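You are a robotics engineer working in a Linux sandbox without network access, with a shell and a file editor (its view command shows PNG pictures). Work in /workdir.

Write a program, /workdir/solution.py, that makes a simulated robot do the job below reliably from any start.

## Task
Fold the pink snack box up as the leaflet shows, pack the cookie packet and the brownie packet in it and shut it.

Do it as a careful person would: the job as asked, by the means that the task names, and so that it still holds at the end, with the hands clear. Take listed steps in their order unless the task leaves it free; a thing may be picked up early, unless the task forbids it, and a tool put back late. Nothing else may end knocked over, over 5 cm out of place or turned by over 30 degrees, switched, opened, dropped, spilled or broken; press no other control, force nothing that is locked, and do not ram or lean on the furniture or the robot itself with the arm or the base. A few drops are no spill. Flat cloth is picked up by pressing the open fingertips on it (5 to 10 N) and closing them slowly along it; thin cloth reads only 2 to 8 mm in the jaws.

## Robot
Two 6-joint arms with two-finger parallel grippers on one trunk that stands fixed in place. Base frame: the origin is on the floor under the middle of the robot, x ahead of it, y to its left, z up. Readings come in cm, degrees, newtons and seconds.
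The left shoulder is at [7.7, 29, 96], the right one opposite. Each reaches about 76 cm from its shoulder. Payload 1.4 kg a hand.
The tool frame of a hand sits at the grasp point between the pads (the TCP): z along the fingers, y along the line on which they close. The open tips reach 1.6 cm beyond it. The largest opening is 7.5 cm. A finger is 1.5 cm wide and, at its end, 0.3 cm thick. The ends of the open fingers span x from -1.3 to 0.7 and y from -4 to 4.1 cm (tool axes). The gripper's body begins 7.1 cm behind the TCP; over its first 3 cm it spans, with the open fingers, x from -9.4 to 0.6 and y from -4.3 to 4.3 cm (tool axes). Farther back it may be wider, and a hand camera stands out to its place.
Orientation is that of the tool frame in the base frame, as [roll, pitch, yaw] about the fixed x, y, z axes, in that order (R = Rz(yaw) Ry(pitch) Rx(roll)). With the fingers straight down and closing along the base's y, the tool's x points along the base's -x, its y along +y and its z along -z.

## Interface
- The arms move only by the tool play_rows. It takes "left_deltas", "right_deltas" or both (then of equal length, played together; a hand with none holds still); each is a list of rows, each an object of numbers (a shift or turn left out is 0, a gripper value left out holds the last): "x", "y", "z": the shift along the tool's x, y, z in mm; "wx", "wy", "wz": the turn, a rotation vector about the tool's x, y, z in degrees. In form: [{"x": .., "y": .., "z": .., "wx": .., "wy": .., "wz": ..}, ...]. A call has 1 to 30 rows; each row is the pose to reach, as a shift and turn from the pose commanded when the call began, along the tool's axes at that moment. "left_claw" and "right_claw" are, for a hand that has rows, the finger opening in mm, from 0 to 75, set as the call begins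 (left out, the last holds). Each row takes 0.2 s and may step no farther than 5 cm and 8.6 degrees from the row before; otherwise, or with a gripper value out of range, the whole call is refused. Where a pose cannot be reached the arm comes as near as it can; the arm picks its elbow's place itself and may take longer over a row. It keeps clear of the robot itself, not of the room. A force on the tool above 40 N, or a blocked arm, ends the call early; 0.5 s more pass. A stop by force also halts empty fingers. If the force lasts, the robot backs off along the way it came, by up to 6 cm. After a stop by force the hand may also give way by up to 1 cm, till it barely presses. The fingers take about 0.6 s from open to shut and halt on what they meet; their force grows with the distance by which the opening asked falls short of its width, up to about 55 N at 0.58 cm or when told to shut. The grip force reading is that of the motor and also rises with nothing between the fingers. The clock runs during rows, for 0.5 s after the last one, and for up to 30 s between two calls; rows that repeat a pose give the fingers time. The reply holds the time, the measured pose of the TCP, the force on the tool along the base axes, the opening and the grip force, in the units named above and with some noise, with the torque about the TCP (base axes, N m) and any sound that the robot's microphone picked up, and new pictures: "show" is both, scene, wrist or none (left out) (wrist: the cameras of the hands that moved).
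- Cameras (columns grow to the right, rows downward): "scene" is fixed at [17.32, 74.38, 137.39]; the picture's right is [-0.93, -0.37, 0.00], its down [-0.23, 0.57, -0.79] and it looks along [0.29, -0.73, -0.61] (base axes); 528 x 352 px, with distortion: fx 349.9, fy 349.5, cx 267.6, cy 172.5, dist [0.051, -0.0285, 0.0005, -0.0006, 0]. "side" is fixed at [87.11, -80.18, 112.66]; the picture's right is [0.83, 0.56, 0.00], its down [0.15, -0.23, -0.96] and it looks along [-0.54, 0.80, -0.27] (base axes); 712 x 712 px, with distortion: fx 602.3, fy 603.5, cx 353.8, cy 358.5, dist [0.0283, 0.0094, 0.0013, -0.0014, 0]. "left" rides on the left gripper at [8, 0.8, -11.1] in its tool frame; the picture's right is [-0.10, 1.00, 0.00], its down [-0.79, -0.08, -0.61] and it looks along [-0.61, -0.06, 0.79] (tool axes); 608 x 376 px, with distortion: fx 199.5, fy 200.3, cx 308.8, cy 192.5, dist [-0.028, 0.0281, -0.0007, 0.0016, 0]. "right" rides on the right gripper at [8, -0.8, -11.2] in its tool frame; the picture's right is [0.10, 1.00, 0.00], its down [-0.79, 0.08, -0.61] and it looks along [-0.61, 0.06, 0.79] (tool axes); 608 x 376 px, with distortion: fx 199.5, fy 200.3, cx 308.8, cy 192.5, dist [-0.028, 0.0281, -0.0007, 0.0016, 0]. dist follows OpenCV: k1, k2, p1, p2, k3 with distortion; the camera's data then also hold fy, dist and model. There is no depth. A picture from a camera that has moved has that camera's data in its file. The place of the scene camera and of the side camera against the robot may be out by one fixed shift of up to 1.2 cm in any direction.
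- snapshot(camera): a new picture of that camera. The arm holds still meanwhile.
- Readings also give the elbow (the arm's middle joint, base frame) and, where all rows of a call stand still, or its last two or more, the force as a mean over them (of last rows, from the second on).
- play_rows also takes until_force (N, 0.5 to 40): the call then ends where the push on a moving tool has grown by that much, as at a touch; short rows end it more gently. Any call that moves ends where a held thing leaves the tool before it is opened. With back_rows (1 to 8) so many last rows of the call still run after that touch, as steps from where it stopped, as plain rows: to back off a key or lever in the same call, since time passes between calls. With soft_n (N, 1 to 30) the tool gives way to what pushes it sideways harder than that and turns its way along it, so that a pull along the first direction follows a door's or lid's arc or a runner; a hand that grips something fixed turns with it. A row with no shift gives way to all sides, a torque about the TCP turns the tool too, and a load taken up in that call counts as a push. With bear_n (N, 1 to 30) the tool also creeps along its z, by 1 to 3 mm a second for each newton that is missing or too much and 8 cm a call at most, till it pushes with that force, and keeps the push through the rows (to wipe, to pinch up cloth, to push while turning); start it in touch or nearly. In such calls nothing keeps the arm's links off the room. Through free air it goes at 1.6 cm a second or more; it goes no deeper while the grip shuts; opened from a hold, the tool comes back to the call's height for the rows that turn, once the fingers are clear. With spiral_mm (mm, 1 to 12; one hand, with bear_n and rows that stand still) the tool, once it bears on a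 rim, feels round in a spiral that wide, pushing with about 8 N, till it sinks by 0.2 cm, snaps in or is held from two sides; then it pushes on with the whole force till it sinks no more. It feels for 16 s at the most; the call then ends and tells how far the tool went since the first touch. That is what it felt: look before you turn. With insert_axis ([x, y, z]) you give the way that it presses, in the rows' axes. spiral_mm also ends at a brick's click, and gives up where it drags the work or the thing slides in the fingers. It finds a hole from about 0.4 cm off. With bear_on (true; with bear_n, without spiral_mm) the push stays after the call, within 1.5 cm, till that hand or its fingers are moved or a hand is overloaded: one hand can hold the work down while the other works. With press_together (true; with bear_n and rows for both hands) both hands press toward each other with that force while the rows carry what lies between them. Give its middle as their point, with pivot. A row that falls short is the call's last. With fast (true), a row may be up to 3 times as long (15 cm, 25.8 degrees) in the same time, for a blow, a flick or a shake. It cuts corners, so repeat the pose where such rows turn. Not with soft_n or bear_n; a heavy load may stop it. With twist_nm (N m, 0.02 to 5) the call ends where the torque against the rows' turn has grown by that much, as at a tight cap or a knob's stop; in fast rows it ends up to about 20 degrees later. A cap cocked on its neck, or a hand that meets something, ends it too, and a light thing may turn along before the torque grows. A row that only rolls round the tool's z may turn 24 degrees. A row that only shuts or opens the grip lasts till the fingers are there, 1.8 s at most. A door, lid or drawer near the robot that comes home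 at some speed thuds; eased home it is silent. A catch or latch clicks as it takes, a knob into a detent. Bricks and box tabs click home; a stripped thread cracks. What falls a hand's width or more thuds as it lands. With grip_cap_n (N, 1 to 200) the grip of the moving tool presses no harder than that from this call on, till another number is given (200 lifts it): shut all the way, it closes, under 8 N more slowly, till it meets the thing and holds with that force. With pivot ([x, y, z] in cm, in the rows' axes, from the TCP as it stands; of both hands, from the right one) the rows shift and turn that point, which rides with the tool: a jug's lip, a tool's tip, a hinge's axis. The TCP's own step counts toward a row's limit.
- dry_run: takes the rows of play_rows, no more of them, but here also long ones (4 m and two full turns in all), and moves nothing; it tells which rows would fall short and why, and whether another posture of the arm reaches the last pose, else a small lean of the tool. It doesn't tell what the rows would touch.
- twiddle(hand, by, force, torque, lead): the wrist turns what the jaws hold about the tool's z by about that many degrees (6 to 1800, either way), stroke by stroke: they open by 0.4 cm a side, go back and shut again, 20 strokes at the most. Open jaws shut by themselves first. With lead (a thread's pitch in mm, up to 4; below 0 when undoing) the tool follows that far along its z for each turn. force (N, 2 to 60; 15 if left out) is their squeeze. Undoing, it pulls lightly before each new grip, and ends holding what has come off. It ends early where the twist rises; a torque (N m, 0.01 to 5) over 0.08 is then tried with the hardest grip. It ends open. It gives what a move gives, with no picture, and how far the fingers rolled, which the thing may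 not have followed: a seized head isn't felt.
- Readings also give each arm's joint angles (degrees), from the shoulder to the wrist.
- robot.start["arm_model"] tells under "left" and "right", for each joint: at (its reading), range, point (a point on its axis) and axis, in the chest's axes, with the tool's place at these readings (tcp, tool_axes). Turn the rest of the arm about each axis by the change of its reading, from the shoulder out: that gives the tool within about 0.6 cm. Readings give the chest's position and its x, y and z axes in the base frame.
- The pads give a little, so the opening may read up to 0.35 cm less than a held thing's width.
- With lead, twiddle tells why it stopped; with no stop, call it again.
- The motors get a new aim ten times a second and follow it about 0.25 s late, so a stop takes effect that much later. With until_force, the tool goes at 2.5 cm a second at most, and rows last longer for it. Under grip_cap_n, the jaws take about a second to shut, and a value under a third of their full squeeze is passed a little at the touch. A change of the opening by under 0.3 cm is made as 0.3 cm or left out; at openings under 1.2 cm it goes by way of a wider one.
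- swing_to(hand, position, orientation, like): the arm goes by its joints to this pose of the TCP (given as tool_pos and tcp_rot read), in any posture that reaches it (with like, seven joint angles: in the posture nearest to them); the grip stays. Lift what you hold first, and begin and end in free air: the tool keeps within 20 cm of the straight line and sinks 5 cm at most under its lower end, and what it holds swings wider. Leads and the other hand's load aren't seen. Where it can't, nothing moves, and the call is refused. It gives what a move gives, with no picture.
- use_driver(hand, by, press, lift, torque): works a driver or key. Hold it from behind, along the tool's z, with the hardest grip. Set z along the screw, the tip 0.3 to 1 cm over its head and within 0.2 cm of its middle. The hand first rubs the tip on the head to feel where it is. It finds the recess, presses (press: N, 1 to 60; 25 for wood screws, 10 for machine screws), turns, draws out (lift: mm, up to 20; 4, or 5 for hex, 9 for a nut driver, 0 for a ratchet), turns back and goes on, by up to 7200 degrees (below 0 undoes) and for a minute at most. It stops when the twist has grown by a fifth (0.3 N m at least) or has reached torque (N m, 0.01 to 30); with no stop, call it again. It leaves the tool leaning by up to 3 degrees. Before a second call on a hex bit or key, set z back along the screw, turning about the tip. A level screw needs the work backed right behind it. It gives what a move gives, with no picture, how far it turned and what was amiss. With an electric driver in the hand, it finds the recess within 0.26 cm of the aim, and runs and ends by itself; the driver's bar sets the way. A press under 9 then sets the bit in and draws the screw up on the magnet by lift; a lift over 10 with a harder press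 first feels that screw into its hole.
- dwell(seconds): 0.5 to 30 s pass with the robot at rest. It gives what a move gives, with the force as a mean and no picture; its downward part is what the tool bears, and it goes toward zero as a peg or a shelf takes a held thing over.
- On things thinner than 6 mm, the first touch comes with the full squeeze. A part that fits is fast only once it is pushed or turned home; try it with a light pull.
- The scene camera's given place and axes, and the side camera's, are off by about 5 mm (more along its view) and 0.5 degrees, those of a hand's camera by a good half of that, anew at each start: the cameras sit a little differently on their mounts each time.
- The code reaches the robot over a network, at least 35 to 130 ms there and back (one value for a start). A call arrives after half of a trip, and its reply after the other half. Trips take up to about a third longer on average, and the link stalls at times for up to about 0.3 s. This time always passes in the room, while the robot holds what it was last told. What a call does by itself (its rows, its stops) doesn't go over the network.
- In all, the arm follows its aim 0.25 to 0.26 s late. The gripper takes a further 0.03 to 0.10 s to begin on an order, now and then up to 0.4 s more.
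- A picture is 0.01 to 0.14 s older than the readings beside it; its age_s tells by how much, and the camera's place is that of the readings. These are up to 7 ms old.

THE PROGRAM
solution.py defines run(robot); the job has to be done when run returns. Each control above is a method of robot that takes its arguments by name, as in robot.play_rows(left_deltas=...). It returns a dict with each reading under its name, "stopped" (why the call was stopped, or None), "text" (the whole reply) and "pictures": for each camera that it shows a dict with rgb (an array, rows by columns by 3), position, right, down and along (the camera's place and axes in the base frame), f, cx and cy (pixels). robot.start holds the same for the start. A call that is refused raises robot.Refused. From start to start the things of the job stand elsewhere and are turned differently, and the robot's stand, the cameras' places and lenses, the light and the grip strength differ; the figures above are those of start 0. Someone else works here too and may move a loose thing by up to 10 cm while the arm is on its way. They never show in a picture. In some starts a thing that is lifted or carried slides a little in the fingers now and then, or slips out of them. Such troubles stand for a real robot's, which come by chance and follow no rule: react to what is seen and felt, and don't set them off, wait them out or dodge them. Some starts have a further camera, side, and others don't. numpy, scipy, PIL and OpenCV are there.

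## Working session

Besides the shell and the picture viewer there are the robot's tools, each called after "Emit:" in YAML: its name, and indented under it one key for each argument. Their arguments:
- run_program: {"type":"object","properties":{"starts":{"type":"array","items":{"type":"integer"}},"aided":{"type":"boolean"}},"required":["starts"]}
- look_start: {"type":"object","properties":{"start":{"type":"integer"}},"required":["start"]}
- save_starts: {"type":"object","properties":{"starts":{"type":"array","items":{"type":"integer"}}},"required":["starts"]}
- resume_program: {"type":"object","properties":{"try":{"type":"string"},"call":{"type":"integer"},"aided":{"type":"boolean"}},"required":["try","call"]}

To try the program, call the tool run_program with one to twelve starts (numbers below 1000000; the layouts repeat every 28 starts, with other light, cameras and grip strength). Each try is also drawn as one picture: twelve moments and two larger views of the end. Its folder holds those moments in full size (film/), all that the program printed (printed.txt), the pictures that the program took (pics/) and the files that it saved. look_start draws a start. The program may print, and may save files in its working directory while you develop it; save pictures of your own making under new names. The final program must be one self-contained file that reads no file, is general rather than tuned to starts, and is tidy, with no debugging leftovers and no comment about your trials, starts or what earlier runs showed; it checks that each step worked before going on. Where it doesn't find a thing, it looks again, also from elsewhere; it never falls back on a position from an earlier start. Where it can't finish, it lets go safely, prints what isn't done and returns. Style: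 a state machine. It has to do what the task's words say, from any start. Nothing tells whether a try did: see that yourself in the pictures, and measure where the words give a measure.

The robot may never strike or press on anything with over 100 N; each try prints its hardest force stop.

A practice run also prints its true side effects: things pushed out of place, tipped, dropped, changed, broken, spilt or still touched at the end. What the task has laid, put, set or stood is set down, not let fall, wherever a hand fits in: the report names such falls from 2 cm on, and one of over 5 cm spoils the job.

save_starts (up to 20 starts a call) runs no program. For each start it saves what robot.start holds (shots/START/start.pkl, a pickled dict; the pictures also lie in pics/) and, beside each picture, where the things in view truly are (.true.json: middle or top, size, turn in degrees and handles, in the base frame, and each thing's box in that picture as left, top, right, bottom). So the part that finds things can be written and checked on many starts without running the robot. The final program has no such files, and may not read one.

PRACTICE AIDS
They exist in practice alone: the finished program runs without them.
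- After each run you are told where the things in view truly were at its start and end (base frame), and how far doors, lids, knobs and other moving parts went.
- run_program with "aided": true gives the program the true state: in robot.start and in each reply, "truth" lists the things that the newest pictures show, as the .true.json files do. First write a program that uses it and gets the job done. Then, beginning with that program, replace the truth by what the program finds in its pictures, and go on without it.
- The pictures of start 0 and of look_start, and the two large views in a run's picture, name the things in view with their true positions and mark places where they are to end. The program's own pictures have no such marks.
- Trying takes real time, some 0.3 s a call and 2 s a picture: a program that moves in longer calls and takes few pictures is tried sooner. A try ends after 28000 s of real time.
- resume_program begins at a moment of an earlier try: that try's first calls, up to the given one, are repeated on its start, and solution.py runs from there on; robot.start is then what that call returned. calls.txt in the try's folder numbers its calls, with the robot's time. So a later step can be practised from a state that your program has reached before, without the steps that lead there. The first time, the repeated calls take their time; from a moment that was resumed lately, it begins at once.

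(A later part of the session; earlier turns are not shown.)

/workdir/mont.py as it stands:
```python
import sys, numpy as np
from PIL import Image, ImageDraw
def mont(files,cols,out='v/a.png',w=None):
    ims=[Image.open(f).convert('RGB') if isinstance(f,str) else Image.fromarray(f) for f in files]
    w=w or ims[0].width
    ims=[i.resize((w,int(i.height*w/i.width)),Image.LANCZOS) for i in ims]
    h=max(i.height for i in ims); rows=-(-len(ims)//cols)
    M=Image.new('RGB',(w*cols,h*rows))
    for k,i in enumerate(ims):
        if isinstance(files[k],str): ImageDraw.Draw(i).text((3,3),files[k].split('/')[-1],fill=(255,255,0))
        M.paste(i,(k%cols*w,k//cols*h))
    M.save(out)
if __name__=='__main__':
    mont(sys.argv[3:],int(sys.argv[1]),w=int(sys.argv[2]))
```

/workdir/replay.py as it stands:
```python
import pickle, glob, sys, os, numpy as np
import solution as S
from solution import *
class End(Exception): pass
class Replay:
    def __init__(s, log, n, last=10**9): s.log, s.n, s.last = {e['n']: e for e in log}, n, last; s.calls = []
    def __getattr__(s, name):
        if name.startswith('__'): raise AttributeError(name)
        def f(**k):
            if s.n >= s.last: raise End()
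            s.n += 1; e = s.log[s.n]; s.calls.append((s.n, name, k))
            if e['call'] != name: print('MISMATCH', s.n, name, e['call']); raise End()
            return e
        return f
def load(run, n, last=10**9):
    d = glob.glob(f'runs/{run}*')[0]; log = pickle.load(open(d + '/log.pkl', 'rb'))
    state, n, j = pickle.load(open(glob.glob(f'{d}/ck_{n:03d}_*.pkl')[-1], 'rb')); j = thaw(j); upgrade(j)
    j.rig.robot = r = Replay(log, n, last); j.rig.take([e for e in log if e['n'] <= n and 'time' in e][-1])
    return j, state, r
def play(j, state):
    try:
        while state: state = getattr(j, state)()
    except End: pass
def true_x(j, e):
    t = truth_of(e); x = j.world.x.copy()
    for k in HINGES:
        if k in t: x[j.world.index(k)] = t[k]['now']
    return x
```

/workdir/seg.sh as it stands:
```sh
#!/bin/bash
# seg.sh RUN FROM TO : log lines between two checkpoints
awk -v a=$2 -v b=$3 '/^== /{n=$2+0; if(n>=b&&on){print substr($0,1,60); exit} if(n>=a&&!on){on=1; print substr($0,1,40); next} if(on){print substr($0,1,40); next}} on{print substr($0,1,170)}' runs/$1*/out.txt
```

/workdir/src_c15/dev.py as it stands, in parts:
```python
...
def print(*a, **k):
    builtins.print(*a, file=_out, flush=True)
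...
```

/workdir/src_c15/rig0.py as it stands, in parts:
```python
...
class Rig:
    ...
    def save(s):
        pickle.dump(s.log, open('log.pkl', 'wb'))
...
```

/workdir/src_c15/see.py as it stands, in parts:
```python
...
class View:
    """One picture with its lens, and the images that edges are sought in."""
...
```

View /workdir/v/a.png

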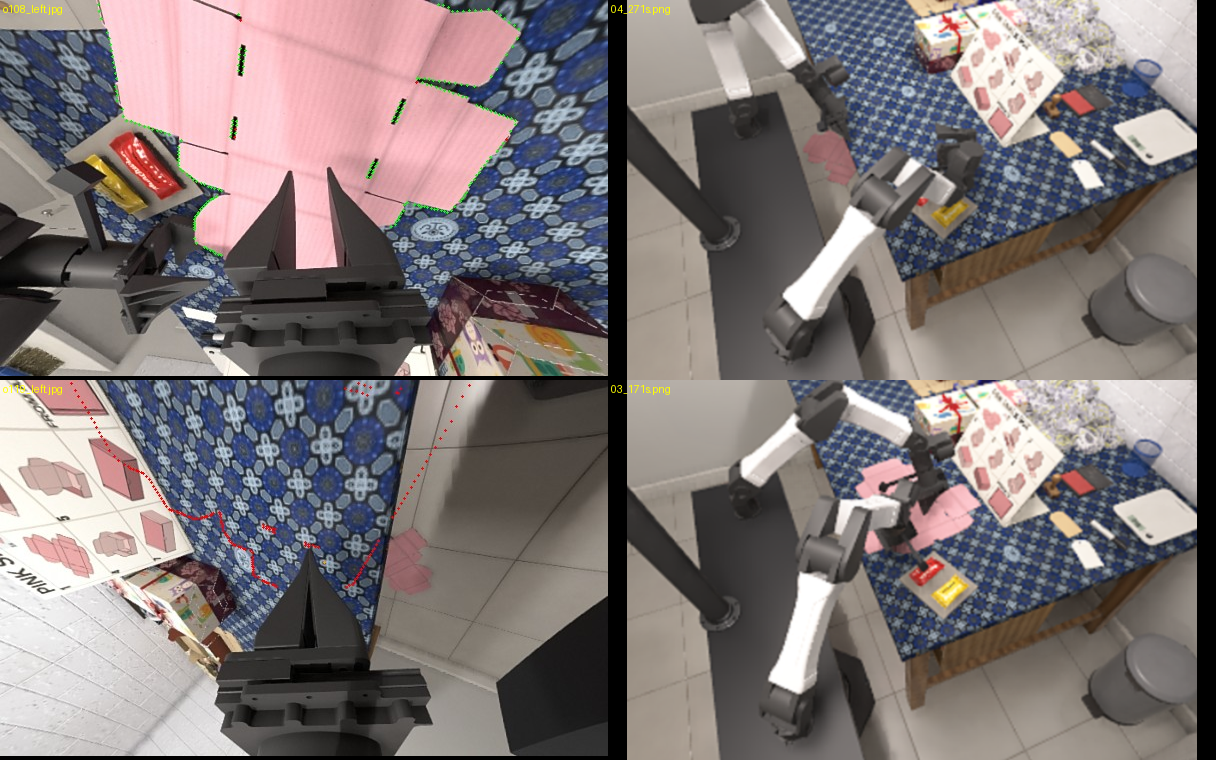

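```bash
cd /workdir; for d in runs/039_start*; do s=${d##*start}; s=${s%%_*}; echo -n "L$((s%28)):$(grep -h '^edge' $d/out.txt | head -1 | cut -c5-10) "; done; echo; ./seg.sh 039_start85 19 84; python3 mont.py 3 400 runs/039_start85*/map85.png runs/039_start89*/map89.png runs/039_start110*/map110.png
```

```text
L16: 25.0 L18: 26.0 L20: L22: 21.0 L26: 31.0 L27: 30.0 L1: 29.0 L5: 31.0 L6: 26.0 L8: 35.0 L10: 20.0 L13: 35.0 
== 19 t46 c16 -> lift_ear co=49.4,-10.4,
plan_ear ('ear_fL', 'right') 1.72 [ 0.11  0.5  -0.86] holder [ 2.57 -0.74  0.52] [ 0.22 -0.3  -0.93]
22 look  r 0.89 n162 d -0.4,-0.4,-0.3  
27 press l 1.8,-0.2,0.0 F 0,-0,-14 w 0.0 
29 look  r 0.88 n130 d -0.5,-0.3,-0.3  
35 touch -0.10 r -14.6,-8.1,0.1 F 1,2,-4 w 5.01 
36 push r -13.8,-8.4,0.2 F 3,0,-0 w 5.03 
37 lift r -11.1,-8.4,4.3 F 0,-1,0 w 5.01 
38 off r -14.5,-8.5,0.8 F -0,0,0 w 5.01 
40 stand r -6.8,-8.3,4.2 F -0,-0,1 w 5.01 
43 look  r 0.89 n164 d -0.5,-0.3,-0.3  
== 44 t98 c23 -> lift_ear co=49.4,-10.4,
plan_ear ('ear_fL', 'right') 1.72 [ 0.11  0.5  -0.86] holder [ 2.57 -0.73  0.52] [ 0.22 -0.3  -0.93]
47 look  r 0.90 n169 d -0.6,-0.3,-0.3  
49 press l 1.6,-0.2,0.0 F 0,-0,-14 w 0.0 
51 look  r 0.87 n132 d -0.6,-0.3,-0.2  
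56 touch -0.13 r -14.5,-8.2,0.1 F 1,2,-4 w 5.01 
57 push r -13.8,-8.4,0.2 F 3,0,-0 w 5.02 
58 lift r -10.9,-8.2,4.6 F 0,-0,-0 w 5.01 efL=4
59 off r -14.5,-8.3,0.8 F -0,0,0 w 5.01 
61 stand r -6.8,-8.3,4.3 F 0,-0,0 w 5.01 
64 look  r 0.92 n162 d -0.6,-0.3,-0.3  
== 65 t143 c29 -> lift_ear efL=4 co=49.4
plan_ear ('ear_fL', 'right') 1.72 [ 0.11  0.5  -0.86] holder [ 2.57 -0.73  0.52] [ 0.22 -0.3  -0.93]
68 look  r 0.89 n167 d -0.6,-0.3,-0.4  
70 press l 1.8,-0.2,-0.0 F 0,-0,-14 w 0.0 
72 look  r 0.85 n133 d -0.6,-0.3,-0.2  
75 touch -0.11 r -14.6,-8.2,0.1 F 1,2,-4 w 5.01 
76 push r -13.7,-8.4,0.2 F 3,0,-1 w 5.03 
77 lift r -11.9,-8.4,4.2 F 1,-0,0 w 5.01 efL=50
78 off r -14.6,-8.4,0.7 F -0,-0,1 w 5.01 efL=22
80 stand r -7.4,-8.3,4.1 F 1,-0,0 w 5.01 efL=102
83 look  r 0.90 n168 d -0.6,-0.3,-0.2  
== 84 t186 c35 -> place_blank efL=55 co=49.4,-10.4,77.6,112 
```

View /workdir/v/a.png

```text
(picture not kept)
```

```bash
cd /workdir; ./seg.sh 039_start89 19 138
```

```text
== 19 t46 c16 -> lift_ear co=50.5,-5.0,7
plan_ear ('ear_fR', 'left') 238.06 [-0.12  0.   -0.99] holder [-2.18 -0.87  0.8 ] [ 0.42  0.52 -0.74]
== 19 t46 c17 -> shove_blank co=50.5,-5.
shove left [[ 0.44 -0.24 -0.87]
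 [60.39 42.73 77.75]] [-0.47 -0.88  0.  ] [ 49.73  23.48 158.79]
23 shoved l -0.9,-3.9,0.3 F -0,3,-4 w 0.0 co=50.0,-5.9,77.6,-94 br=49.5,-14.6,77.6,-93 box=52.4,26.4,158
26 look  l 0.99 n146 d 0.1,1.5,0.6  
== 27 t66 c21 -> lift_ear co=50.0,-5.9,7
plan_ear ('ear_fR', 'left') 85.59 [-0.12  0.   -0.99] holder [-2.52 -0.73  0.78] [ 0.43  0.51 -0.74]
== 27 t66 c22 -> shove_blank co=50.0,-5.
 plan shove_blank l cost 33.5 worst 0/2 7.0 strain 3.8 ball 71 gap 0.1 other [-12  81  28  41  92 117]
shove left [[ 0.49 -0.08 -0.87]
 [72.26 19.96 77.88]] [-0.98  0.17  0.  ] [ 43.61  29.46 158.61]
32 shoved l -11.5,2.6,0.0 F 1,0,-4 w 0.0 box=44.2,28.4,159
35 look  l 0.99 n166 d -0.0,1.2,1.1  
== 36 t86 c25 -> lift_ear co=50.0,-5.9,7
plan_ear ('ear_fR', 'left') 26.88 [-0.12  0.   -0.99] holder [-5.33 -0.96  0.78] [ 0.4   0.54 -0.74]
== 36 t86 c26 -> shove_blank co=50.0,-5.
shove left [[ 0.08 -0.04 -1.  ]
 [46.64 42.79 77.83]] [-0.23 -0.97  0.  ] [ 41.94  20.88 160.05]
41 shoved l 1.0,-4.3,0.0 F -0,4,-3 w 0.0 co=49.8,-6.6,77.6,-91 br=49.7,-15.4,77.6,-91 box=41.8,21.4,159
44 look  l 0.99 n117 d -0.1,1.4,0.6  
== 45 t104 c29 -> lift_ear co=49.8,-6.9,
plan_ear ('ear_fR', 'left') 1.76 [-0.12  0.   -0.99] holder [-5.95 -0.7   0.73] [ 0.42  0.52 -0.74]
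47 look  l 0.98 n170 d -0.1,1.4,1.0  
50 STOP stopped in row 9 (right hand): the arm was blocked (hand on something outside); the commanded pose is now the measured one
50 press r -5.2,0.2,0.1 F 1,2,3 w 0.0 
52 look  l 0.99 n101 d -0.1,1.4,1.1  
56 touch 0.31 l 14.7,-8.3,-0.3 F -1,-3,-10 w 5.01 
57 push l 13.7,-8.3,-0.1 F -3,-1,-3 w 5.05 box=41.3,21.0,160
58 lift l 11.2,-8.7,4.4 F -1,0,-1 w 5.04 efR=44 efL=1 ebL=1 oL=1 co=49.8,-7.1,77.6,-90 br=49.9,-15.9,77.6,-90 box=42.1,20.9,158,t1,z76.2
59 off l 14.5,-8.3,0.5 F 0,-0,-1 w 5.03 efR=16 box=42.1,20.9,158
61 stand l 7.4,-8.5,4.0 F -1,0,-1 w 5.04 efR=83 co=49.8,-7.2,77.6,-90 br=49.9,-16.0,77.6,-90 box=42.3,20.9,157
64 look  l 0.97 n143 d -0.4,1.4,1.6  
== 65 t149 c35 -> place_blank efR=43 efL
way [ 42.  22. 159.] -> [ 43.  22. 248.] 270.2 10.6
place ear_fR left [-0.95  0.33  0.  ] 85 False 8 23 5.57
70 look  l 0.87 n107 d -0.5,1.4,2.1  
72 round l 11.6,-8.9,3.1 F -0,-0,-0 w 2.62 
73 shut l 11.5,-8.8,3.3 F 1,-0,-0 w 0.21 efR=44 oL=0 box=42.3,20.9,158
74 look  l 0.83 n108 d -0.6,1.3,1.2 efR=48/44 
75 carried l 9.2,-8.8,4.7 F -1,0,-1 w 0.21 efR=82 box=42.1,21.0,158
76 carried l 8.9,-8.7,4.8 F 1,-0,1 w 0.21 F=-1 efR=81 box=43.3,31.0,-173
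77 look  l 0.96 n138 d -0.9,1.4,2.2  
78 carried l 10.3,-9.0,4.2 F 2,-1,2 w 0.21 efR=60 box=43.4,30.8,-173
81 look  l 0.87 n123 d -0.9,1.4,1.6  
== 82 t187 c45 -> place_blank F=-1 efR=4
way [ 43.  32. 189.] -> [ 43.  22. 248.] 132.2 10.4
place ear_fR left [-0.87 -0.5   0.  ] 85 False 15 15 34.05
== 82 t187 c47 -> lift_ear F=-1 efR=46 e
plan_ear ('ear_fR', 'left') 121.31 [-0.12  0.   -0.99] holder [-2.1  -0.97  0.78] [ 0.35  0.57 -0.74]
84 look  l 0.97 n169 d -0.7,1.3,1.3  
85 STOP stopped in row 22 (right hand): the arm was blocked; the commanded pose is now the measured one
93 STOP stopped in row 9 (right hand): the arm was blocked (hand on the other arm); the commanded pose is now the measured one
93 press r 0.2,-0.1,0.3 F 1,4,3 w 0.0 F=0 efR=45 box=43.2,30.5,-173
95 look  l 0.98 n133 d -0.6,1.3,1.4  
98 touch 0.27 l 14.7,-8.3,-0.3 F -2,-2,-11 w 4.98 efR=0
99 push l 13.1,-8.1,-0.1 F -3,0,-0 w 5.01 efR=14 box=43.7,30.3,-174
100 lift l 13.6,-8.2,3.3 F -3,2,6 w 5.01 efR=18
101 off l 14.6,-8.1,0.4 F -0,-0,0 w 5.01 
103 stand l 6.6,-8.0,4.0 F -0,-0,-1 w 5.01 efR=19 box=44.5,30.1,-176
106 look  l 0.96 n122 d -1.0,1.3,1.6  
== 107 t241 c51 -> lift_ear efR=19 efL=1
plan_ear ('ear_fR', 'left') 67.36 [-0.12  0.   -0.99] holder [-2.08 -0.97  0.78] [ 0.36  0.56 -0.74]
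114 look  l 0.98 n168 d -0.8,1.3,1.6  
115 STOP stopped in row 22 (right hand): the arm was blocked; the commanded pose is now the measured one
123 STOP stopped in row 9 (right hand): the arm was blocked (hand on the other arm); the commanded pose is now the measured one
123 press r -0.3,0.6,-0.7 F 3,4,5 w 0.0 box=44.1,29.7,-176
125 look  l 0.98 n118 d -0.5,1.3,1.9  
129 touch 0.29 l 14.7,-8.2,-0.3 F -2,-2,-10 w 4.98 efR=0 box=44.6,30.5,-176
130 push l 11.4,-8.3,0.4 F -2,-1,-4 w 5.01 efR=15 box=46.1,30.1,-179
131 lift l 12.7,-8.3,3.5 F -2,2,5 w 5.01 
132 off l 14.6,-8.4,0.5 F 0,0,-0 w 5.01 efR=11
134 stand l 11.1,-7.8,3.0 F -4,1,3 w 5.01 efR=13
137 look  l 0.91 n160 d -1.1,1.2,1.5  
== 138 t300 c57 -> lift_ear efR=13 efL=1 ebL=1 co=49.8,-7.2,
```

```bash
cd /workdir; ./seg.sh 039_start102 134 215; echo; ./seg.sh 039_start110 139 229
```

```text
== 134 t340 c84 -> fold_ears F=90 B=79 w
136 look  r 0.91 n133 d -0.3,1.2,1.0 efL=94/136 
138 swept r 4.9,4.8,2.7 F -4,3,-2 w 0.0 B=76 ebR=151 efL=136 box=38.1,19.9,-107
142 look  r 0.83 n192 d -0.1,1.2,1.3 efL=94/135 
142 rest r 13.1,3.2,12.0 F 0,1,0 w 0.0 ebR=88 efL=135
144 look  r 0.87 n180 d -0.3,1.3,1.5 efL=94/135 
146 swept r 5.2,-4.5,2.2 F -1,-1,-1 w 0.0 efR=163 efL=134 box=38.1,19.8,-107
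150 look  r 0.79 n179 d -0.2,1.2,1.4 efL=94/134 
150 rest r 14.0,-2.8,11.3 F -1,0,-1 w 0.0 efR=95
== 151 t401 c104 -> square_back F=90 B=7
154 squared r 6.2,6.1,11.2 F -1,-1,-0 w 0.0 B=92 lid=3 efL=133 box=38.1,19.7,-107
155 left r 6.2,9.7,11.0 F -1,-0,0 w 0.0 lid=1
== 155 t414 c107 -> fold_side F=90 B=92 
way [  38.   21. -106.] -> [ 38.  14. -92.] 10.6 1.9
 plan fold_side r cost 19.4 worst 7/8 18.7 strain 0.0 ball 71 gap -2.4 shelf [ 46  18 143 -19  85  66]
room [  38   21 -106] 19.1 [ 37  23 -88] 1.2
158 carried l -5.3,-5.6,6.5 F 0,-1,-1 w 0.23 F=87 B=90 oL=1 tL=0 box=38.4,21.8,-90
160 look  l 0.85 n113 d -0.7,1.1,1.8 efL=94/133 
side Roll(flap='innerR', place=0, tilt=22, camera=-1, lean=22) 32
162 look  r 0.81 n208 d -0.6,1.1,1.8 efL=94/132 
164 carried l -5.3,-6.4,6.6 F 0,0,-0 w 0.23 F=86 efR=94 efL=132 oL=9 box=38.5,21.8,-90,t10,z77.8
165 under r 18.8,0.1,-4.3 F -1,0,-1 w 0.0 
166 carried l -5.3,-6.3,6.7 F 0,0,-1 w 0.23 F=85 B=89 oR=5 tR=2 iR=2 oL=1 box=38.7,21.8,-90,t1,z76.3
168 outer r 9.8,0.2,9.9 F -2,-0,-0 w 0.0 ebR=89 oR=79 tR=8 iR=7 box=38.7,21.9,-90
170 carried l -5.6,-5.9,6.6 F 2,-0,-1 w 0.23 F=84 oR=83 tR=5 iR=5 efL=94 box=39.2,13.2,-93
173 look  l+r 0.71 n329 d -0.1,1.2,1.5 B=90 lid=-2/1 tR=1/5 
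174 roll 25 r 7.2,-0.7,9.7 F -2,1,-1 w 2.48 ebR=90 oR=90 tR=15 iR=12
175 roll 50 r 5.3,-0.6,8.6 F -1,1,-2 w 4.19 B=88 tR=40 iR=14
176 roll 75 r 4.3,-0.5,6.6 F 0,0,-2 w 5.28 tR=69 iR=13
177 roll 100 r 4.6,-0.4,5.0 F 1,1,-3 w 5.58 ebR=89 oR=88 tR=86 iR=17
178 roll 122 r 5.4,-0.4,3.6 F 2,0,-3 w 4.59 F=85 efR=89 oR=86 tR=84 iR=45
179 roll 140 r 6.2,-0.3,2.7 F 2,0,-2 w 3.6 efR=90 oR=88 tR=93 iR=52
180 shut r 7.8,-0.2,2.6 F 1,1,0 w 1.82 ebR=90 oR=89 tR=87 iR=76 box=39.1,13.2,-93
== 180 t476 c131 -> lock_side F=85 B=88 
181 lock 200 r 8.2,-0.1,2.7 F 0,1,-1 w 0.86 B=87 oR=90 tR=71 iR=110 box=39.2,13.2,-93
182   >> heard: click, click
182 lock 6 r 8.3,-0.3,1.1 F 1,-0,-8 w 0.96 B=88 tR=83 iR=97
183 lock 30 r 8.2,-0.2,1.1 F 1,-0,3 w 0.89 
184 lock 200 r 8.5,-0.3,1.4 F 1,0,2 w 2.57 tR=82 box=39.2,13.2,-93,t1,z76.2
185 lock 200 r 8.4,-0.5,1.5 F 1,0,4 w 0.86 F=86 tR=83 iR=98 box=39.0,13.0,-93,t1,z76.3
== 189 t490 c131 -> fold_side F=86 B=88 
side Roll(flap='innerL', place=0, tilt=22, camera=-1, lean=22) 50
191 look  l 0.83 n130 d -0.1,1.7,2.3 efL=94 
193 carried r 9.0,-0.8,3.0 F 1,-0,2 w 0.86 box=38.7,12.5,-93,t10,z77.7
194 under l -18.1,0.1,-3.0 F -1,-1,1 w 0.0 
195 carried r 9.6,-0.8,3.0 F -1,-0,-0 w 0.86 box=39.0,11.7,-94,t1,z76.3
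197 outer l -9.1,-0.0,9.8 F -0,-0,0 w 0.0 tR=84 iR=97 box=39.1,11.7,-94
198 roll 25 l -6.4,-0.5,9.6 F 0,-0,1 w 2.51 
199 roll 50 l -5.3,-0.9,8.1 F 0,-0,1 w 4.19 
200 roll 75 l -4.9,-1.2,6.2 F 0,0,-0 w 5.31 
201 roll 100 l -5.2,-1.1,4.4 F 0,-0,-0 w 5.61 
202 roll 122 l -6.0,-1.2,3.0 F -0,0,-0 w 4.59 
203 roll 140 l -6.9,-1.1,2.1 F -1,0,0 w 3.6 
204 shut l -7.9,-0.3,2.3 F -1,-0,3 w 0.79 efL=79
== 204 t516 c133 -> lock_side F=86 B=88 
205 lock 25 l -7.5,-0.0,2.3 F -2,-1,3 w 0.26 tR=83 efL=88 box=39.2,12.1,-94
206 lock 6 l -7.6,-0.0,1.6 F -1,-1,-7 w 0.3 F=92
207 lock 25 l -7.5,0.2,1.7 F -1,-0,1 w 0.26 
208 lock 25 l -7.7,-0.3,2.4 F -1,-0,2 w 1.75 F=91
209 lock 200 l -7.6,-0.2,2.4 F -1,-0,2 w 0.23 box=39.2,12.2,-94
210 lock 10 l -7.7,-0.6,1.3 F -1,-1,-12 w 0.3 F=92 iR=98
211 lock 25 l -7.6,-0.3,1.5 F -1,-0,2 w 0.26 
212 lock 25 l -7.7,-0.2,2.5 F -1,0,0 w 1.75 F=91
213 lock 200 l -7.6,-0.2,2.5 F -1,0,1 w 0.23 
214 lock 4 l -7.7,-0.4,1.5 F -1,-1,-6 w 0.3 F=92
215 lock 30 l -7.7,-0.2,1.6 F -1,-0,3 w 0.23 
Setback in lock_side: the tabs of a side wall have not clicked home
== 215 t537 c133 -> take_stock F=92 B=88 efR=90 ebR=90 oR=90

== 139 t362 c104 -> fold_ears F=89 B=92 
 plan fold_ear l cost 17.8 worst 3/30 6.5 strain 0.0 ball 71 gap -0.6 wingL [ 12  69  50  61  57 -58]
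room [  43   21 -112] 11.5 [ 38  22 -88] 1.8
142 carried r 4.3,-5.9,5.9 F -1,-1,-1 w 0.26 F=86 B=90 box=38.7,22.0,-88,t2,z76.4
144 look  r 0.75 n83 d -0.3,0.2,0.4 ebR=-25/-28 ebL=-29 
146 look  l 0.90 n147 d -0.3,0.0,0.6 ebR=-25 
148 swept l -4.8,4.4,2.5 F 0,-1,-0 w 0.0 F=88 B=80 ebL=162 box=38.5,21.6,-88
152 look  l 0.96 n153 d -0.4,-0.0,0.6 F=80/88 ebR=-27 
152 rest l -11.5,3.0,13.9 F 1,1,-2 w 0.0 ebL=94
154 look  l 0.89 n143 d -0.4,-0.0,0.8 ebR=-27 
156 swept l -4.6,-4.5,2.7 F 0,-1,-0 w 0.0 efL=164
160 look  l 0.84 n194 d -0.4,-0.2,0.7 ebR=-27 
160 rest l -14.1,-0.8,11.6 F 1,-0,-2 w 0.0 efL=96
== 161 t435 c135 -> hand_over F=88 B=80 
163 look  l 0.90 n154 d -0.4,-0.2,0.7 ebR=-27 
166 round l -5.0,-6.8,4.1 F -0,-0,0 w 2.59 
167 shut l -5.0,-6.6,4.1 F -1,-1,1 w 0.26 F=82 box=38.6,21.6,-87
168 look  l 0.91 n125 d -0.4,-0.1,-0.1  
== 172 t455 c139 -> fold_ears F=80 B=80 
 plan fold_ear r cost 13.0 worst 0/30 10.0 strain 0.3 ball 71 gap -1.2 table [ 31  78  40  41 153 -98]
room [ 38  21 -87] 9.7 [  40   21 -104] 4.2 [ 46  24 -88] 214.3 [ 40  23 -76] 59.6 [ 38  30 -92] 12.2 [  45   23 -104] 6.7 [ 54  20 -80] 340.0 [  41   19 -116] 18.1 [ 40 
175 carried l -5.0,-6.5,4.2 F 0,0,-1 w 0.22 F=79 wL=0 box=40.8,21.2,-103,t1,z76.3
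177 look  l 0.86 n131 d -0.5,-0.1,-0.3 ebR=-27 
179 look  r 0.92 n138 d -0.5,0.1,0.1  
181 swept r 4.6,4.9,3.3 F -3,2,-2 w 0.0 F=80 B=74 ebR=153 efL=95 box=40.8,21.2,-103
185 look  r 0.87 n158 d -0.3,0.2,0.0  
185 rest r 13.8,1.8,11.7 F 0,-0,-0 w 0.0 ebR=89
187 look  r 0.89 n209 d -0.3,0.2,0.0  
189 swept r 4.9,-4.9,2.6 F -1,-1,-1 w 0.0 efR=160
193 look  r 0.88 n154 d -0.2,0.3,0.4  
193 rest r 12.5,-4.5,12.4 F -0,0,-0 w 0.0 efR=93
== 194 t539 c178 -> square_back F=80 B=7
197 squared r 6.0,5.9,11.6 F 0,-1,-1 w 0.0 B=92 lid=4
198 left r 6.1,9.5,10.9 F -0,0,0 w 0.0 lid=2
== 198 t554 c182 -> fold_side F=80 B=92 
way [  41.   21. -103.] -> [ 38.  13. -92.] 9.7 1.7
side Roll(flap='innerR', place=-1, tilt=22, camera=-1, lean=22) 50
200 look  r 0.88 n172 d -0.3,0.3,-0.1  
202 carried l -4.4,-6.6,4.2 F -0,-1,0 w 0.22 F=84 oL=10 tL=0 box=41.4,21.5,-98,t11,z77.8
203 under r 18.2,-0.8,-2.6 F -2,0,-1 w 0.0 box=41.3,21.5,-98,t11,z77.8
204 carried l -4.7,-6.3,4.5 F 1,-0,-2 w 0.22 F=82 B=91 oR=9 tR=5 iR=4 oL=1 box=41.6,21.7,-99,t1,z76.4
206 outer r 10.0,-1.0,9.9 F -2,0,-1 w 0.0 F=83 B=90 oR=77 tR=7 iR=6 box=41.4,22.0,-98
208 carried l -5.0,-6.1,4.4 F 0,-0,-1 w 0.22 F=81 oR=81 tR=5 iR=5 box=39.4,13.8,-86,t1,z76.3
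211 look  l+r 0.76 n273 d -0.2,-0.1,0.7 lid=4 tR=2/5 
212 roll 25 r 7.2,-2.1,9.7 F -3,2,-2 w 2.5 F=82 lid=1 ebR=90 oR=90 tR=14 iR=12 box=39.2,14.0,-86
213 roll 50 r 5.5,-1.8,8.8 F -2,1,-3 w 4.19 ebR=91 tR=38 iR=13
214 roll 75 r 4.4,-1.7,6.9 F -0,1,-3 w 5.28 ebR=90 tR=67 box=39.1,14.0,-86
215 roll 100 r 4.4,-1.7,5.1 F 1,1,-4 w 5.6 tR=75 iR=30 box=39.1,14.0,-85
216 roll 122 r 5.4,-1.7,3.6 F 1,0,-3 w 4.7 efR=89 ebR=89 oR=87 tR=76 iR=56
217 roll 140 r 6.3,-1.6,2.8 F 2,1,-3 w 3.62 oR=88 iR=73 box=39.0,13.9,-86
218 shut r 7.9,-1.4,2.7 F 0,1,-1 w 1.41 F=83 efR=90 ebR=90 oR=90 tR=73 iR=98 box=38.9,13.9,-85
== 218 t586 c186 -> lock_side F=83 B=90 
219 lock 200 r 8.0,-1.5,2.8 F 0,1,-1 w 0.86 tR=68 iR=112 box=38.9,14.0,-85
220 lock 6 r 8.0,-1.7,2.4 F -0,2,-14 w 0.86 
221 lock 25 r 8.0,-1.5,2.6 F -1,2,-4 w 0.86 
222 lock 25 r 7.7,-1.3,3.0 F 0,1,-1 w 1.79 efR=89 oR=89 tR=62 iR=103 box=38.8,13.9,-86
223 lock 200 r 8.1,-1.4,3.0 F -0,1,-2 w 0.83 efR=90 oR=90 tR=66 iR=114
224 lock 10 r 8.1,-1.7,1.5 F 0,0,-15 w 0.93 B=89 tR=68 iR=112 box=38.7,13.9,-86
225 lock 25 r 8.0,-1.4,1.7 F 0,1,-0 w 0.9 tR=69 iR=111
226 lock 25 r 7.8,-1.3,2.5 F 1,1,0 w 1.79 efR=89 oR=89 tR=62 iR=104 box=38.7,13.8,-86
227 lock 200 r 8.0,-1.3,2.5 F 0,1,-0 w 0.83 efR=90 oR=90 tR=66 iR=114 box=38.6,13.8,-86
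228 lock 4 r 8.1,-1.5,1.9 F 0,1,-10 w 0.93 
229 lock 30 r 8.1,-1.4,2.0 F 0,1,-1 w 0.86 
Setback in lock_side: the tabs of a side wall have not clicked home
== 229 t607 c186 -> take_stock F=83 B=89 efR=90 ebR=90 oR=90
```

```bash
cd /workdir; ls runs/039_start104*/ | grep -E "^s0|^o0" | head -30 | tr '\n' ' '; python3 - <<'E'
import pickle,glob
from PIL import Image
d=glob.glob('runs/039_start104*')[0]
log=pickle.load(open(d+'/log.pkl','rb'))
for e in log[:32]:
    for c,p in (e.get('pictures') or {}).items():
        if e['n'] in (18,20,21,22,23,24,25,26): Image.fromarray(p['rgb']).save(f'v/p{e["n"]}_{c}.png'); print(e['n'],c)
E
grep -n "def locate" -A52 src/see.py; grep -n "def colour_of\|def likeness\|HUE\|def tint" src/see.py; for d in runs/039_start*; do tail -1 $d/out.txt | cut -c1-24; done | tr '\n' ' '
```

```text
o000_scene.jpg o005_right.jpg o007_right.jpg o009_right.jpg o012_left.jpg o014_left.jpg o016_left.jpg o040_scene.jpg o043_right.jpg o045_right.jpg o047_right.jpg o050_left.jpg o052_left.jpg o054_left.jpg o078_scene.jpg o081_right.jpg o083_right.jpg o085_right.jpg o088_left.jpg o090_left.jpg o092_left.jpg s018_brownie.jpg s018_cookie.jpg s056_brownie.jpg s056_cookie.jpg s094_brownie.jpg s094_cookie.jpg 18 scene
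20 scene
22 right
25 left
375:    def locate(self, views, name, plane, reach, cell, turns):
376-        """The pose on this plane at which the flat blank or a packet shows best, and the share of it that shows."""
377-        xs = cell * np.arange(-round(reach / cell), round(reach / cell) + 1)
378-        X = apply(plane, np.stack(np.broadcast_arrays(xs, xs[:, None], 0.0), -1))
379-        votes, voters, points = np.zeros(X.shape[:2], np.float32), 0, X.reshape(-1, 3)
380-        for view in views:
381-            T = self.camera(view)
382-            u = view.project(T, X)
383-            shown = (sample(view.colours[name], u) > 0.5) & view.within(u, 1)
384-            shown = cv2.morphologyEx(shown.astype(np.uint8), cv2.MORPH_CLOSE, np.ones((round(0.6 / cell) * 2 + 1,) * 2)) > 0
385-            covered = hidden(view.balls, T[:3, 3], points)
386-            if name != 'box':
387-                covered |= first_hit(self.frames(), T[:3, 3], points)[1] < 0.99
388-            seen = view.within(u, 1) & ~covered.reshape(shown.shape)
389-            votes += np.where(shown, 1, -0.5 * seen)
390-            voters = voters + (shown | seen)
391-        share, place, turn = match((votes / np.maximum(voters, 1)).astype(np.float32),
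392-                                   OUTLINE if name == 'box' else [SNACK_OUTLINE], cell, turns)
393-        return plane @ pose(rot(UP, turn), (*place, 0)), share
394-
395-    def hunt(self, views, reach=12, turn=44):
396-        """The estimate with the box shifted and turned so that it covers the most pink in these views."""
397-        F = (inv(pose(rot(UP, self.x[self.PLACE][2]), (*self.x[self.PLACE][:2], 0))) @ self.frames())[FACE_PANEL]
398-        X = np.einsum('nij,nj->ni', F[:, :3, :3], FACE_POINT) + F[:, :3, 3]
399-        x = self.x.copy()
400-        for shift, twist in ((reach, turn), (reach / 5, turn / 4)):
401-            places = x[self.PLACE] + grid(*[np.linspace(-shift, shift, 13)] * 2, np.linspace(-twist, twist, 9))
402-            P = (X @ (1, 1j, 0)) * np.exp(1j * np.radians(places[:, 2:])) + (places[:, :2] @ (1, 1j))[:, None]
403-            P, score = np.stack(np.broadcast_arrays(P.real, P.imag, X[:, 2]), -1), 0
404-            for view in views:
405-                u = view.project(self.camera(view), P)
406-                score = score + (sample(view.evidence, u) * view.within(u, 1)).mean(1)
407-            x[self.PLACE] = places[(score - 0.02 * np.abs((places - x[self.PLACE]) / (reach, reach, turn)).sum(1)).argmax()]
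408-        return x
409-
410-    def fit_tips(self, view, opening):
411-        """Correct a hand camera's mount by where its own fingertips show against the card."""
412-        side, count = view.name, 0
413-        cols = np.arange(self.SIZE)[self.MOUNT[side]]
414-        for sign in ((-1, 1) if opening > 1 else (0,)):
415-            X = np.array([[0.72, sign * (opening / 2 + 0.14), 1.6]])
416-            at = lambda m: view.project(shifted(self.lens[side], m), X)[0]
417-            u = at(self.x[cols])
418-            found = view.fingertip(u)
419-            if found is None:
420-                continue
421-            J = np.zeros((2, self.SIZE))
422-            J[:, cols] = np.array([(at(self.x[cols] + 0.01 * e) - u) * 100 for e in np.eye(6)]).T
423-            weight = np.linalg.inv(J @ self.P @ J.T + np.eye(2) * 0.5 ** 2)
424-            if (found - u) @ weight @ (found - u) > 12:
425-                continue
426-            K = self.P @ J.T @ weight
427-            self.x = self.x + K @ (found - u)
== 378 t954 c276 -> None == 338 t1581 c1356 -> No == 148 t256 c64 -> None  == 405 t1116 c352 -> Non == 306 t1528 c2576 -> No == 386 t955 c297 -> None == 195 t1331 c1993 -> No == 143 t313 c58 -> None  == 377 t994 c329 -> None == 385 t1016 c303 -> Non == 442 t1217 c571 -> Non == 369 t907 c222 -> None 
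```

```bash
cd /workdir; grep -n "class View" -B28 -A62 src/see.py; python3 mont.py 2 608 runs/039_start104*/s018_brownie.jpg v/p20_scene.png v/p22_right.png v/p25_left.png
```

```text
1-
2-
3-# ---------------------------------------------------------------- seeing
4:class View:
5-    """One picture with its lens, and the images that edges are sought in."""
6-
7-    def __init__(self, name, picture):
8-        self.name, self.rgb = name, np.ascontiguousarray(picture['rgb'][..., :3])
9-        self.f = np.array([picture['f'], picture.get('fy', picture['f'])])
10-        self.c = np.array([picture['cx'], picture['cy']])
11-        self.dist = np.array(picture.get('dist', np.zeros(5)), float)
12-        axes = np.column_stack([picture['right'], picture['down'], picture['along']])
13-        self.given = pose(Rotation.from_matrix(axes).as_matrix(), picture['position'])
14-        self.size = np.array(self.rgb.shape[1::-1])
15-        im = cv2.GaussianBlur(without_glare(self.rgb.astype(np.float32)), (0, 0), 0.7)
16-        self.red = im[..., 0] - im[..., 1]
17-        self.light = np.log(im[..., 0] + im[..., 1] + im[..., 2] + 15)
18-        self.colours = colour_masks(im, name in BASE)
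19-        self.pink = self.colours['box']
20-        self.nudge = np.zeros(6)
21-        self.joints = None
22-        self.cells = np.stack(np.meshgrid(*(np.arange(4, n, 8) for n in self.size)), -1)
23-        self.cell_rays = self.rays(np.eye(4), self.cells)
24-        self.balls, self.evidence = None, None
25-
26-    def mind(self, T, balls):
27-        """Note where the arms are. The evidence is 1 where card shows, 0 on the arms and -1 elsewhere."""
28-        covered = hidden(balls, T[:3, 3], apply(T, 70 * self.cell_rays)).reshape(self.cells.shape[:2])
29-        covered = cv2.resize(covered.astype(np.float32), tuple(self.size.tolist()))
30-        self.balls, self.evidence = balls, cv2.GaussianBlur(self.pink - (1 - self.pink) * (1 - covered), (0, 0), 2)
31-
32-    def project(self, T, X):
33-        P = (X - T[:3, 3]) @ T[:3, :3]
34-        z = np.maximum(P[..., 2], 0.2)
35-        x, y = P[..., 0] / z, P[..., 1] / z
36-        k1, k2, p1, p2, k3 = self.dist
37-        r = np.minimum(x * x + y * y, 4.0)
38-        s = 1 + r * (k1 + r * (k2 + r * k3))
39-        u = np.stack([x * s + 2 * p1 * x * y + p2 * (r + 2 * x * x), y * s + p1 * (r + 2 * y * y) + 2 * p2 * x * y], -1)
40-        return np.where(P[..., 2:] > 0.2, u * self.f + self.c, -1e4)
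41-
42-    def slopes(self, T, X):
43-        """How the pixels move with the points: n x 2 x 3."""
44-        u = self.project(T, X)
45-        return np.stack([(self.project(T, X + 0.01 * e) - u) * 100 for e in np.eye(3)], -1)
46-
47-    def rays(self, T, pixels):
48-        K = np.array([[self.f[0], 0, self.c[0]], [0, self.f[1], self.c[1]], [0, 0, 1]])
49-        x = cv2.undistortPoints(np.asarray(pixels, float).reshape(-1, 1, 2), K, self.dist).reshape(-1, 2)
50-        return np.c_[x, np.ones(len(x))] @ T[:3, :3].T
51-
52-    def within(self, u, margin=3):
53-        return ((u > margin) & (u < self.size - 1 - margin)).all(-1)
54-
55-    def fingertip(self, near):
56-        """The pixel of a dark fingertip that stands out clearly against the card near this one, or None."""
57-        corner = np.round(near).astype(int) - (14, 14)
58-        patch = self.rgb[corner[1]:corner[1] + 30, corner[0]:corner[0] + 29, 0].astype(np.float32)
59-        dark, bright = np.percentile(patch, (3, 80))
60-        mask = cv2.resize(patch, None, fx=4, fy=4, interpolation=cv2.INTER_CUBIC) < (dark + bright) / 2
61-        labels = cv2.connectedComponents(mask.astype(np.uint8))[1]
62-        label = np.bincount(labels[-12, 36:80], minlength=2)[1:].argmax() + 1
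63-        ys, xs = np.nonzero(labels == label)
64-        if bright < 2 * dark or len(ys) < 300 or not 12 < ys.min() < 90:
65-            return None
66-        top, wedge = ys < ys.min() + 8, ys < ys.min() + 20
```

View /workdir/v/a.png

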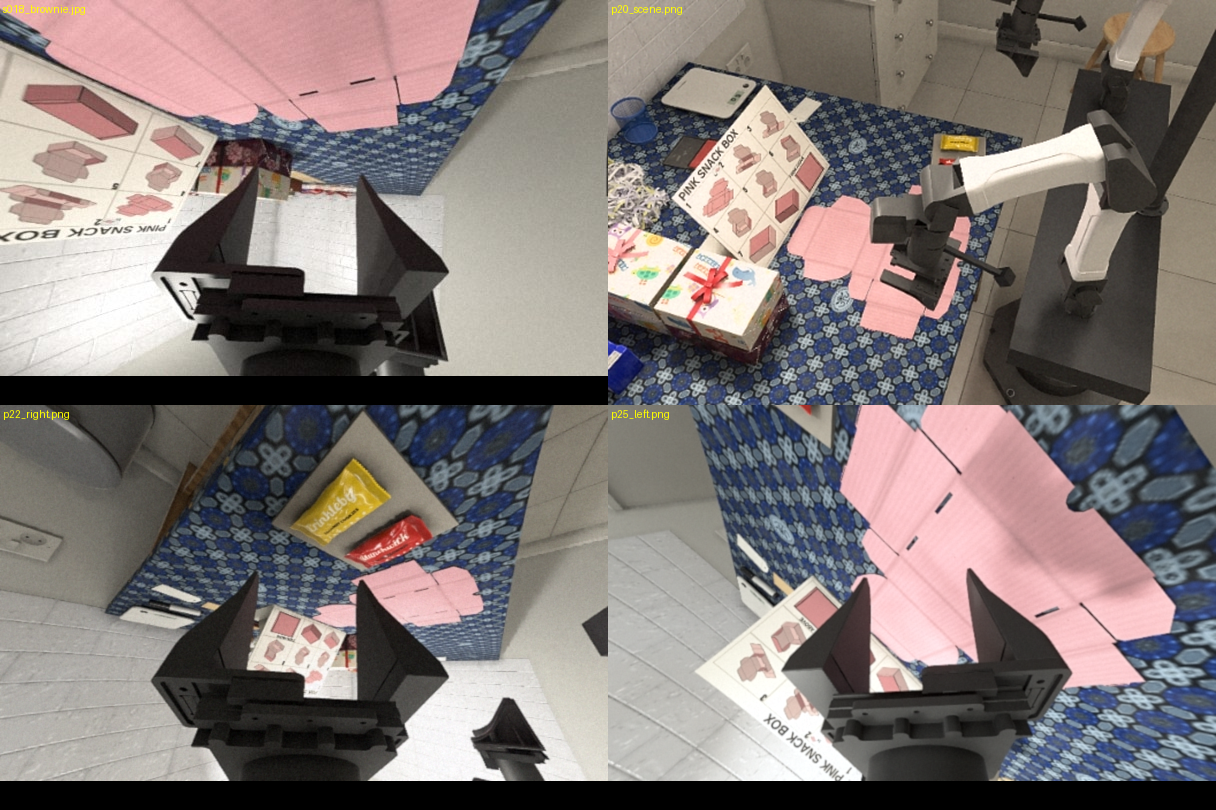

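```bash
cd /workdir; grep -n "^def without_glare" -A62 src/see.py; cat > t40.py <<'E'
import pickle,glob,sys
from replay import *
from PIL import Image
d=glob.glob('runs/039_start104*')[0]
log=pickle.load(open(d+'/log.pkl','rb'))
ims=[]
for e in log[:32]:
    for c,p in (e.get('pictures') or {}).items():
        if (e['n'],c) in ((22,'right'),(0,'scene')):
            v=View(c,p); im=v.rgb.copy(); ims.append(im.copy()); im[v.colours['brownie']>0.5]=(0,255,0); im[v.colours['cookie']>0.5]=(0,0,255); ims.append(im)
            if c=='right': print(v.rgb[120:150:5,365:410:6].tolist())
for i,im in enumerate(ims): Image.fromarray(im).save(f'v/q{i}.png')
E
python3 t40.py; python3 mont.py 2 608 v/q[0-3].png
```

```text
87:def without_glare(im):
88-    """The picture with the card's red restored where its pink fades smoothly into white."""
89-    r, g, b = cv2.GaussianBlur(im, (0, 0), 0.8).transpose(2, 0, 1)
90-    bright, pale = (r > 246) & (np.abs(b / (g + 1) - 0.96) < 0.08), g > 0.85 * r
91-    count, labels = cv2.connectedComponents((bright & (np.hypot(*np.gradient(g)) < 6)).astype(np.uint8))
92-    pink, size = np.bincount(labels[~pale], minlength=count), np.bincount(labels.ravel())
93-    card = ((pink > 200) & (pink > 0.08 * size))[labels] & (labels > 0)
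94-    glare = (cv2.dilate((card & pale).astype(np.uint8), np.ones((5, 5))) > 0) & (im[..., 0] > 235)
95-    im[glare, 0] = np.maximum(im[glare, 0], im[glare, 1] / 0.8)
96-    return im
97-
98-
99-def colour_masks(im, near):
100-    """Where the card and the two wrappers show; from afar their print and their surroundings blur into them."""
101-    r, g, b = im[..., 0] + 1, im[..., 1] + 1, im[..., 2] + 1
102-    dim, red = (40, 0.43) if near else (70, 0.58)
103-    masks = {'box': (r > dim) & (g < 0.88 * r) & (g > 0.42 * r) & (b > 0.85 * g) & (b < 1.03 * r),
104-             'cookie': (r > 1.4 * dim) & (g > 0.66 * r) & (g < 1.1 * r) & (b < 0.62 * g),
105-             'brownie': (r > dim) & (g < red * r) & (b < 0.92 * red * r) & (b > 0.68 * g - 4) & (b < 1.1 * g + 4)}
106-    return {name: mask.astype(np.float32) for name, mask in masks.items()}
107-
108-
109-def match(evidence, outlines, cell, turns):
110-    """The share of a shape that the evidence fills at its best place, that place and the shape's turn there."""
111-    half, best = math.ceil(np.linalg.norm(np.vstack(outlines), axis=1).max() / cell) + 5, (-1.0, None, None)
112-    for turn in turns:
113-        shape = np.zeros((2 * half + 1,) * 2, np.uint8)
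114-        for outline in outlines:
115-            cv2.fillPoly(shape, [np.round((outline @ rot(UP, -turn)[:2, :2] / cell + half) * 8).astype(np.int32)], 1, shift=3)
116-        around = cv2.dilate(shape, np.ones((9, 9), np.uint8)) - shape
117-        score = sum(cv2.filter2D(image, -1, kernel.astype(np.float32) / shape.sum(), borderType=cv2.BORDER_CONSTANT)
118-                    for image, kernel in ((evidence, shape), (-np.maximum(evidence, 0), around)))
119-        _, share, _, place = cv2.minMaxLoc(cv2.GaussianBlur(score, (0, 0), 1.2))
120-        if share > best[0]:
121-            best = share, (np.array(place) - len(evidence) // 2) * cell, turn
122-    return best
123-
124-
125-def shifted(T, x):
126-    return T @ pose(from_turn(x[:3]), x[3:6])
127-
128-
129-# Points on the panels' rims as a view shows them. gap: the table lies behind; band: width of the cut edge in pixels.
130-Rim = collections.namedtuple('Rim', 'point panel pixel normal gap band weight')
131-
132-
133-class World:
134-    """What is known of the box and of the cameras' and joints' errors, as one Gaussian estimate."""
135-    OFFSET = {'left': slice(0, 6), 'right': slice(6, 12)}
136-    MOUNT = {'left': slice(12, 18), 'right': slice(18, 24), 'scene': slice(24, 30), 'side': slice(30, 36)}
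137-    TABLE, PLACE, TIP, FOLD = 36, slice(37, 40), slice(40, 43), slice(43, 43 + len(HINGES))
138-    SIZE = 43 + len(HINGES)
139-    NUDGE = np.array([0.3, 0.3, 0.3, 0.15, 0.15, 0.15])
140-
141-    def __init__(self, start):
142-        self.x = np.zeros(self.SIZE)
143-        self.x[self.TABLE] = 76.0
144-        spread = ([1.5, 1.5, 2, 3, 3, 3] * 2 + [0.4, 0.4, 0.4, 0.25, 0.25, 0.25] * 2 + [0.5, 0.5, 0.5, 0.8, 0.8, 1.0] * 2
145-                  + [0.5, 50, 50, 90, 0.01, 0.01, 0.01] + [0.01] * len(HINGES))
146-        self.P = np.diag(np.square(spread))
147-        self.lens = {s: inv(read_pose(start, s)) @ View(s, start['pictures'][s]).given for s in BASE}
148-
149-    def box(self, x=None):
[[[138, 128, 114], [130, 120, 107], [119, 114, 101], [72, 65, 60], [42, 29, 25], [126, 39, 30], [215, 118, 112], [177, 58, 49]], [[126, 117, 104], [108, 102, 91], [39, 32, 28], [71, 39, 29], [117, 32, 21], [176, 67, 60], [185, 61, 54], [174, 53, 46]], [[85, 80, 72], [41, 32, 25], [74, 26, 17], [119, 31, 13], [161, 57, 52], [199, 90, 88], [250, 190, 179], [186, 105, 95]], [[61, 39, 35], [115, 35, 25], [134, 34, 26], [179, 55, 50], [195, 87, 79], [195, 122, 110], [181, 98, 85], [193, 72, 68]], [[136, 44, 38], [162, 47, 40], [235, 173, 170], [188, 56, 49], [210, 120, 111], [244, 170, 159], [184, 65, 57], [157, 51, 43]], [[169, 56, 48], [218, 109, 102], [193, 96, 91], [247, 179, 168], [189, 74, 61], [152, 56, 52], [183, 61, 53], [192, 74, 71]]]
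```

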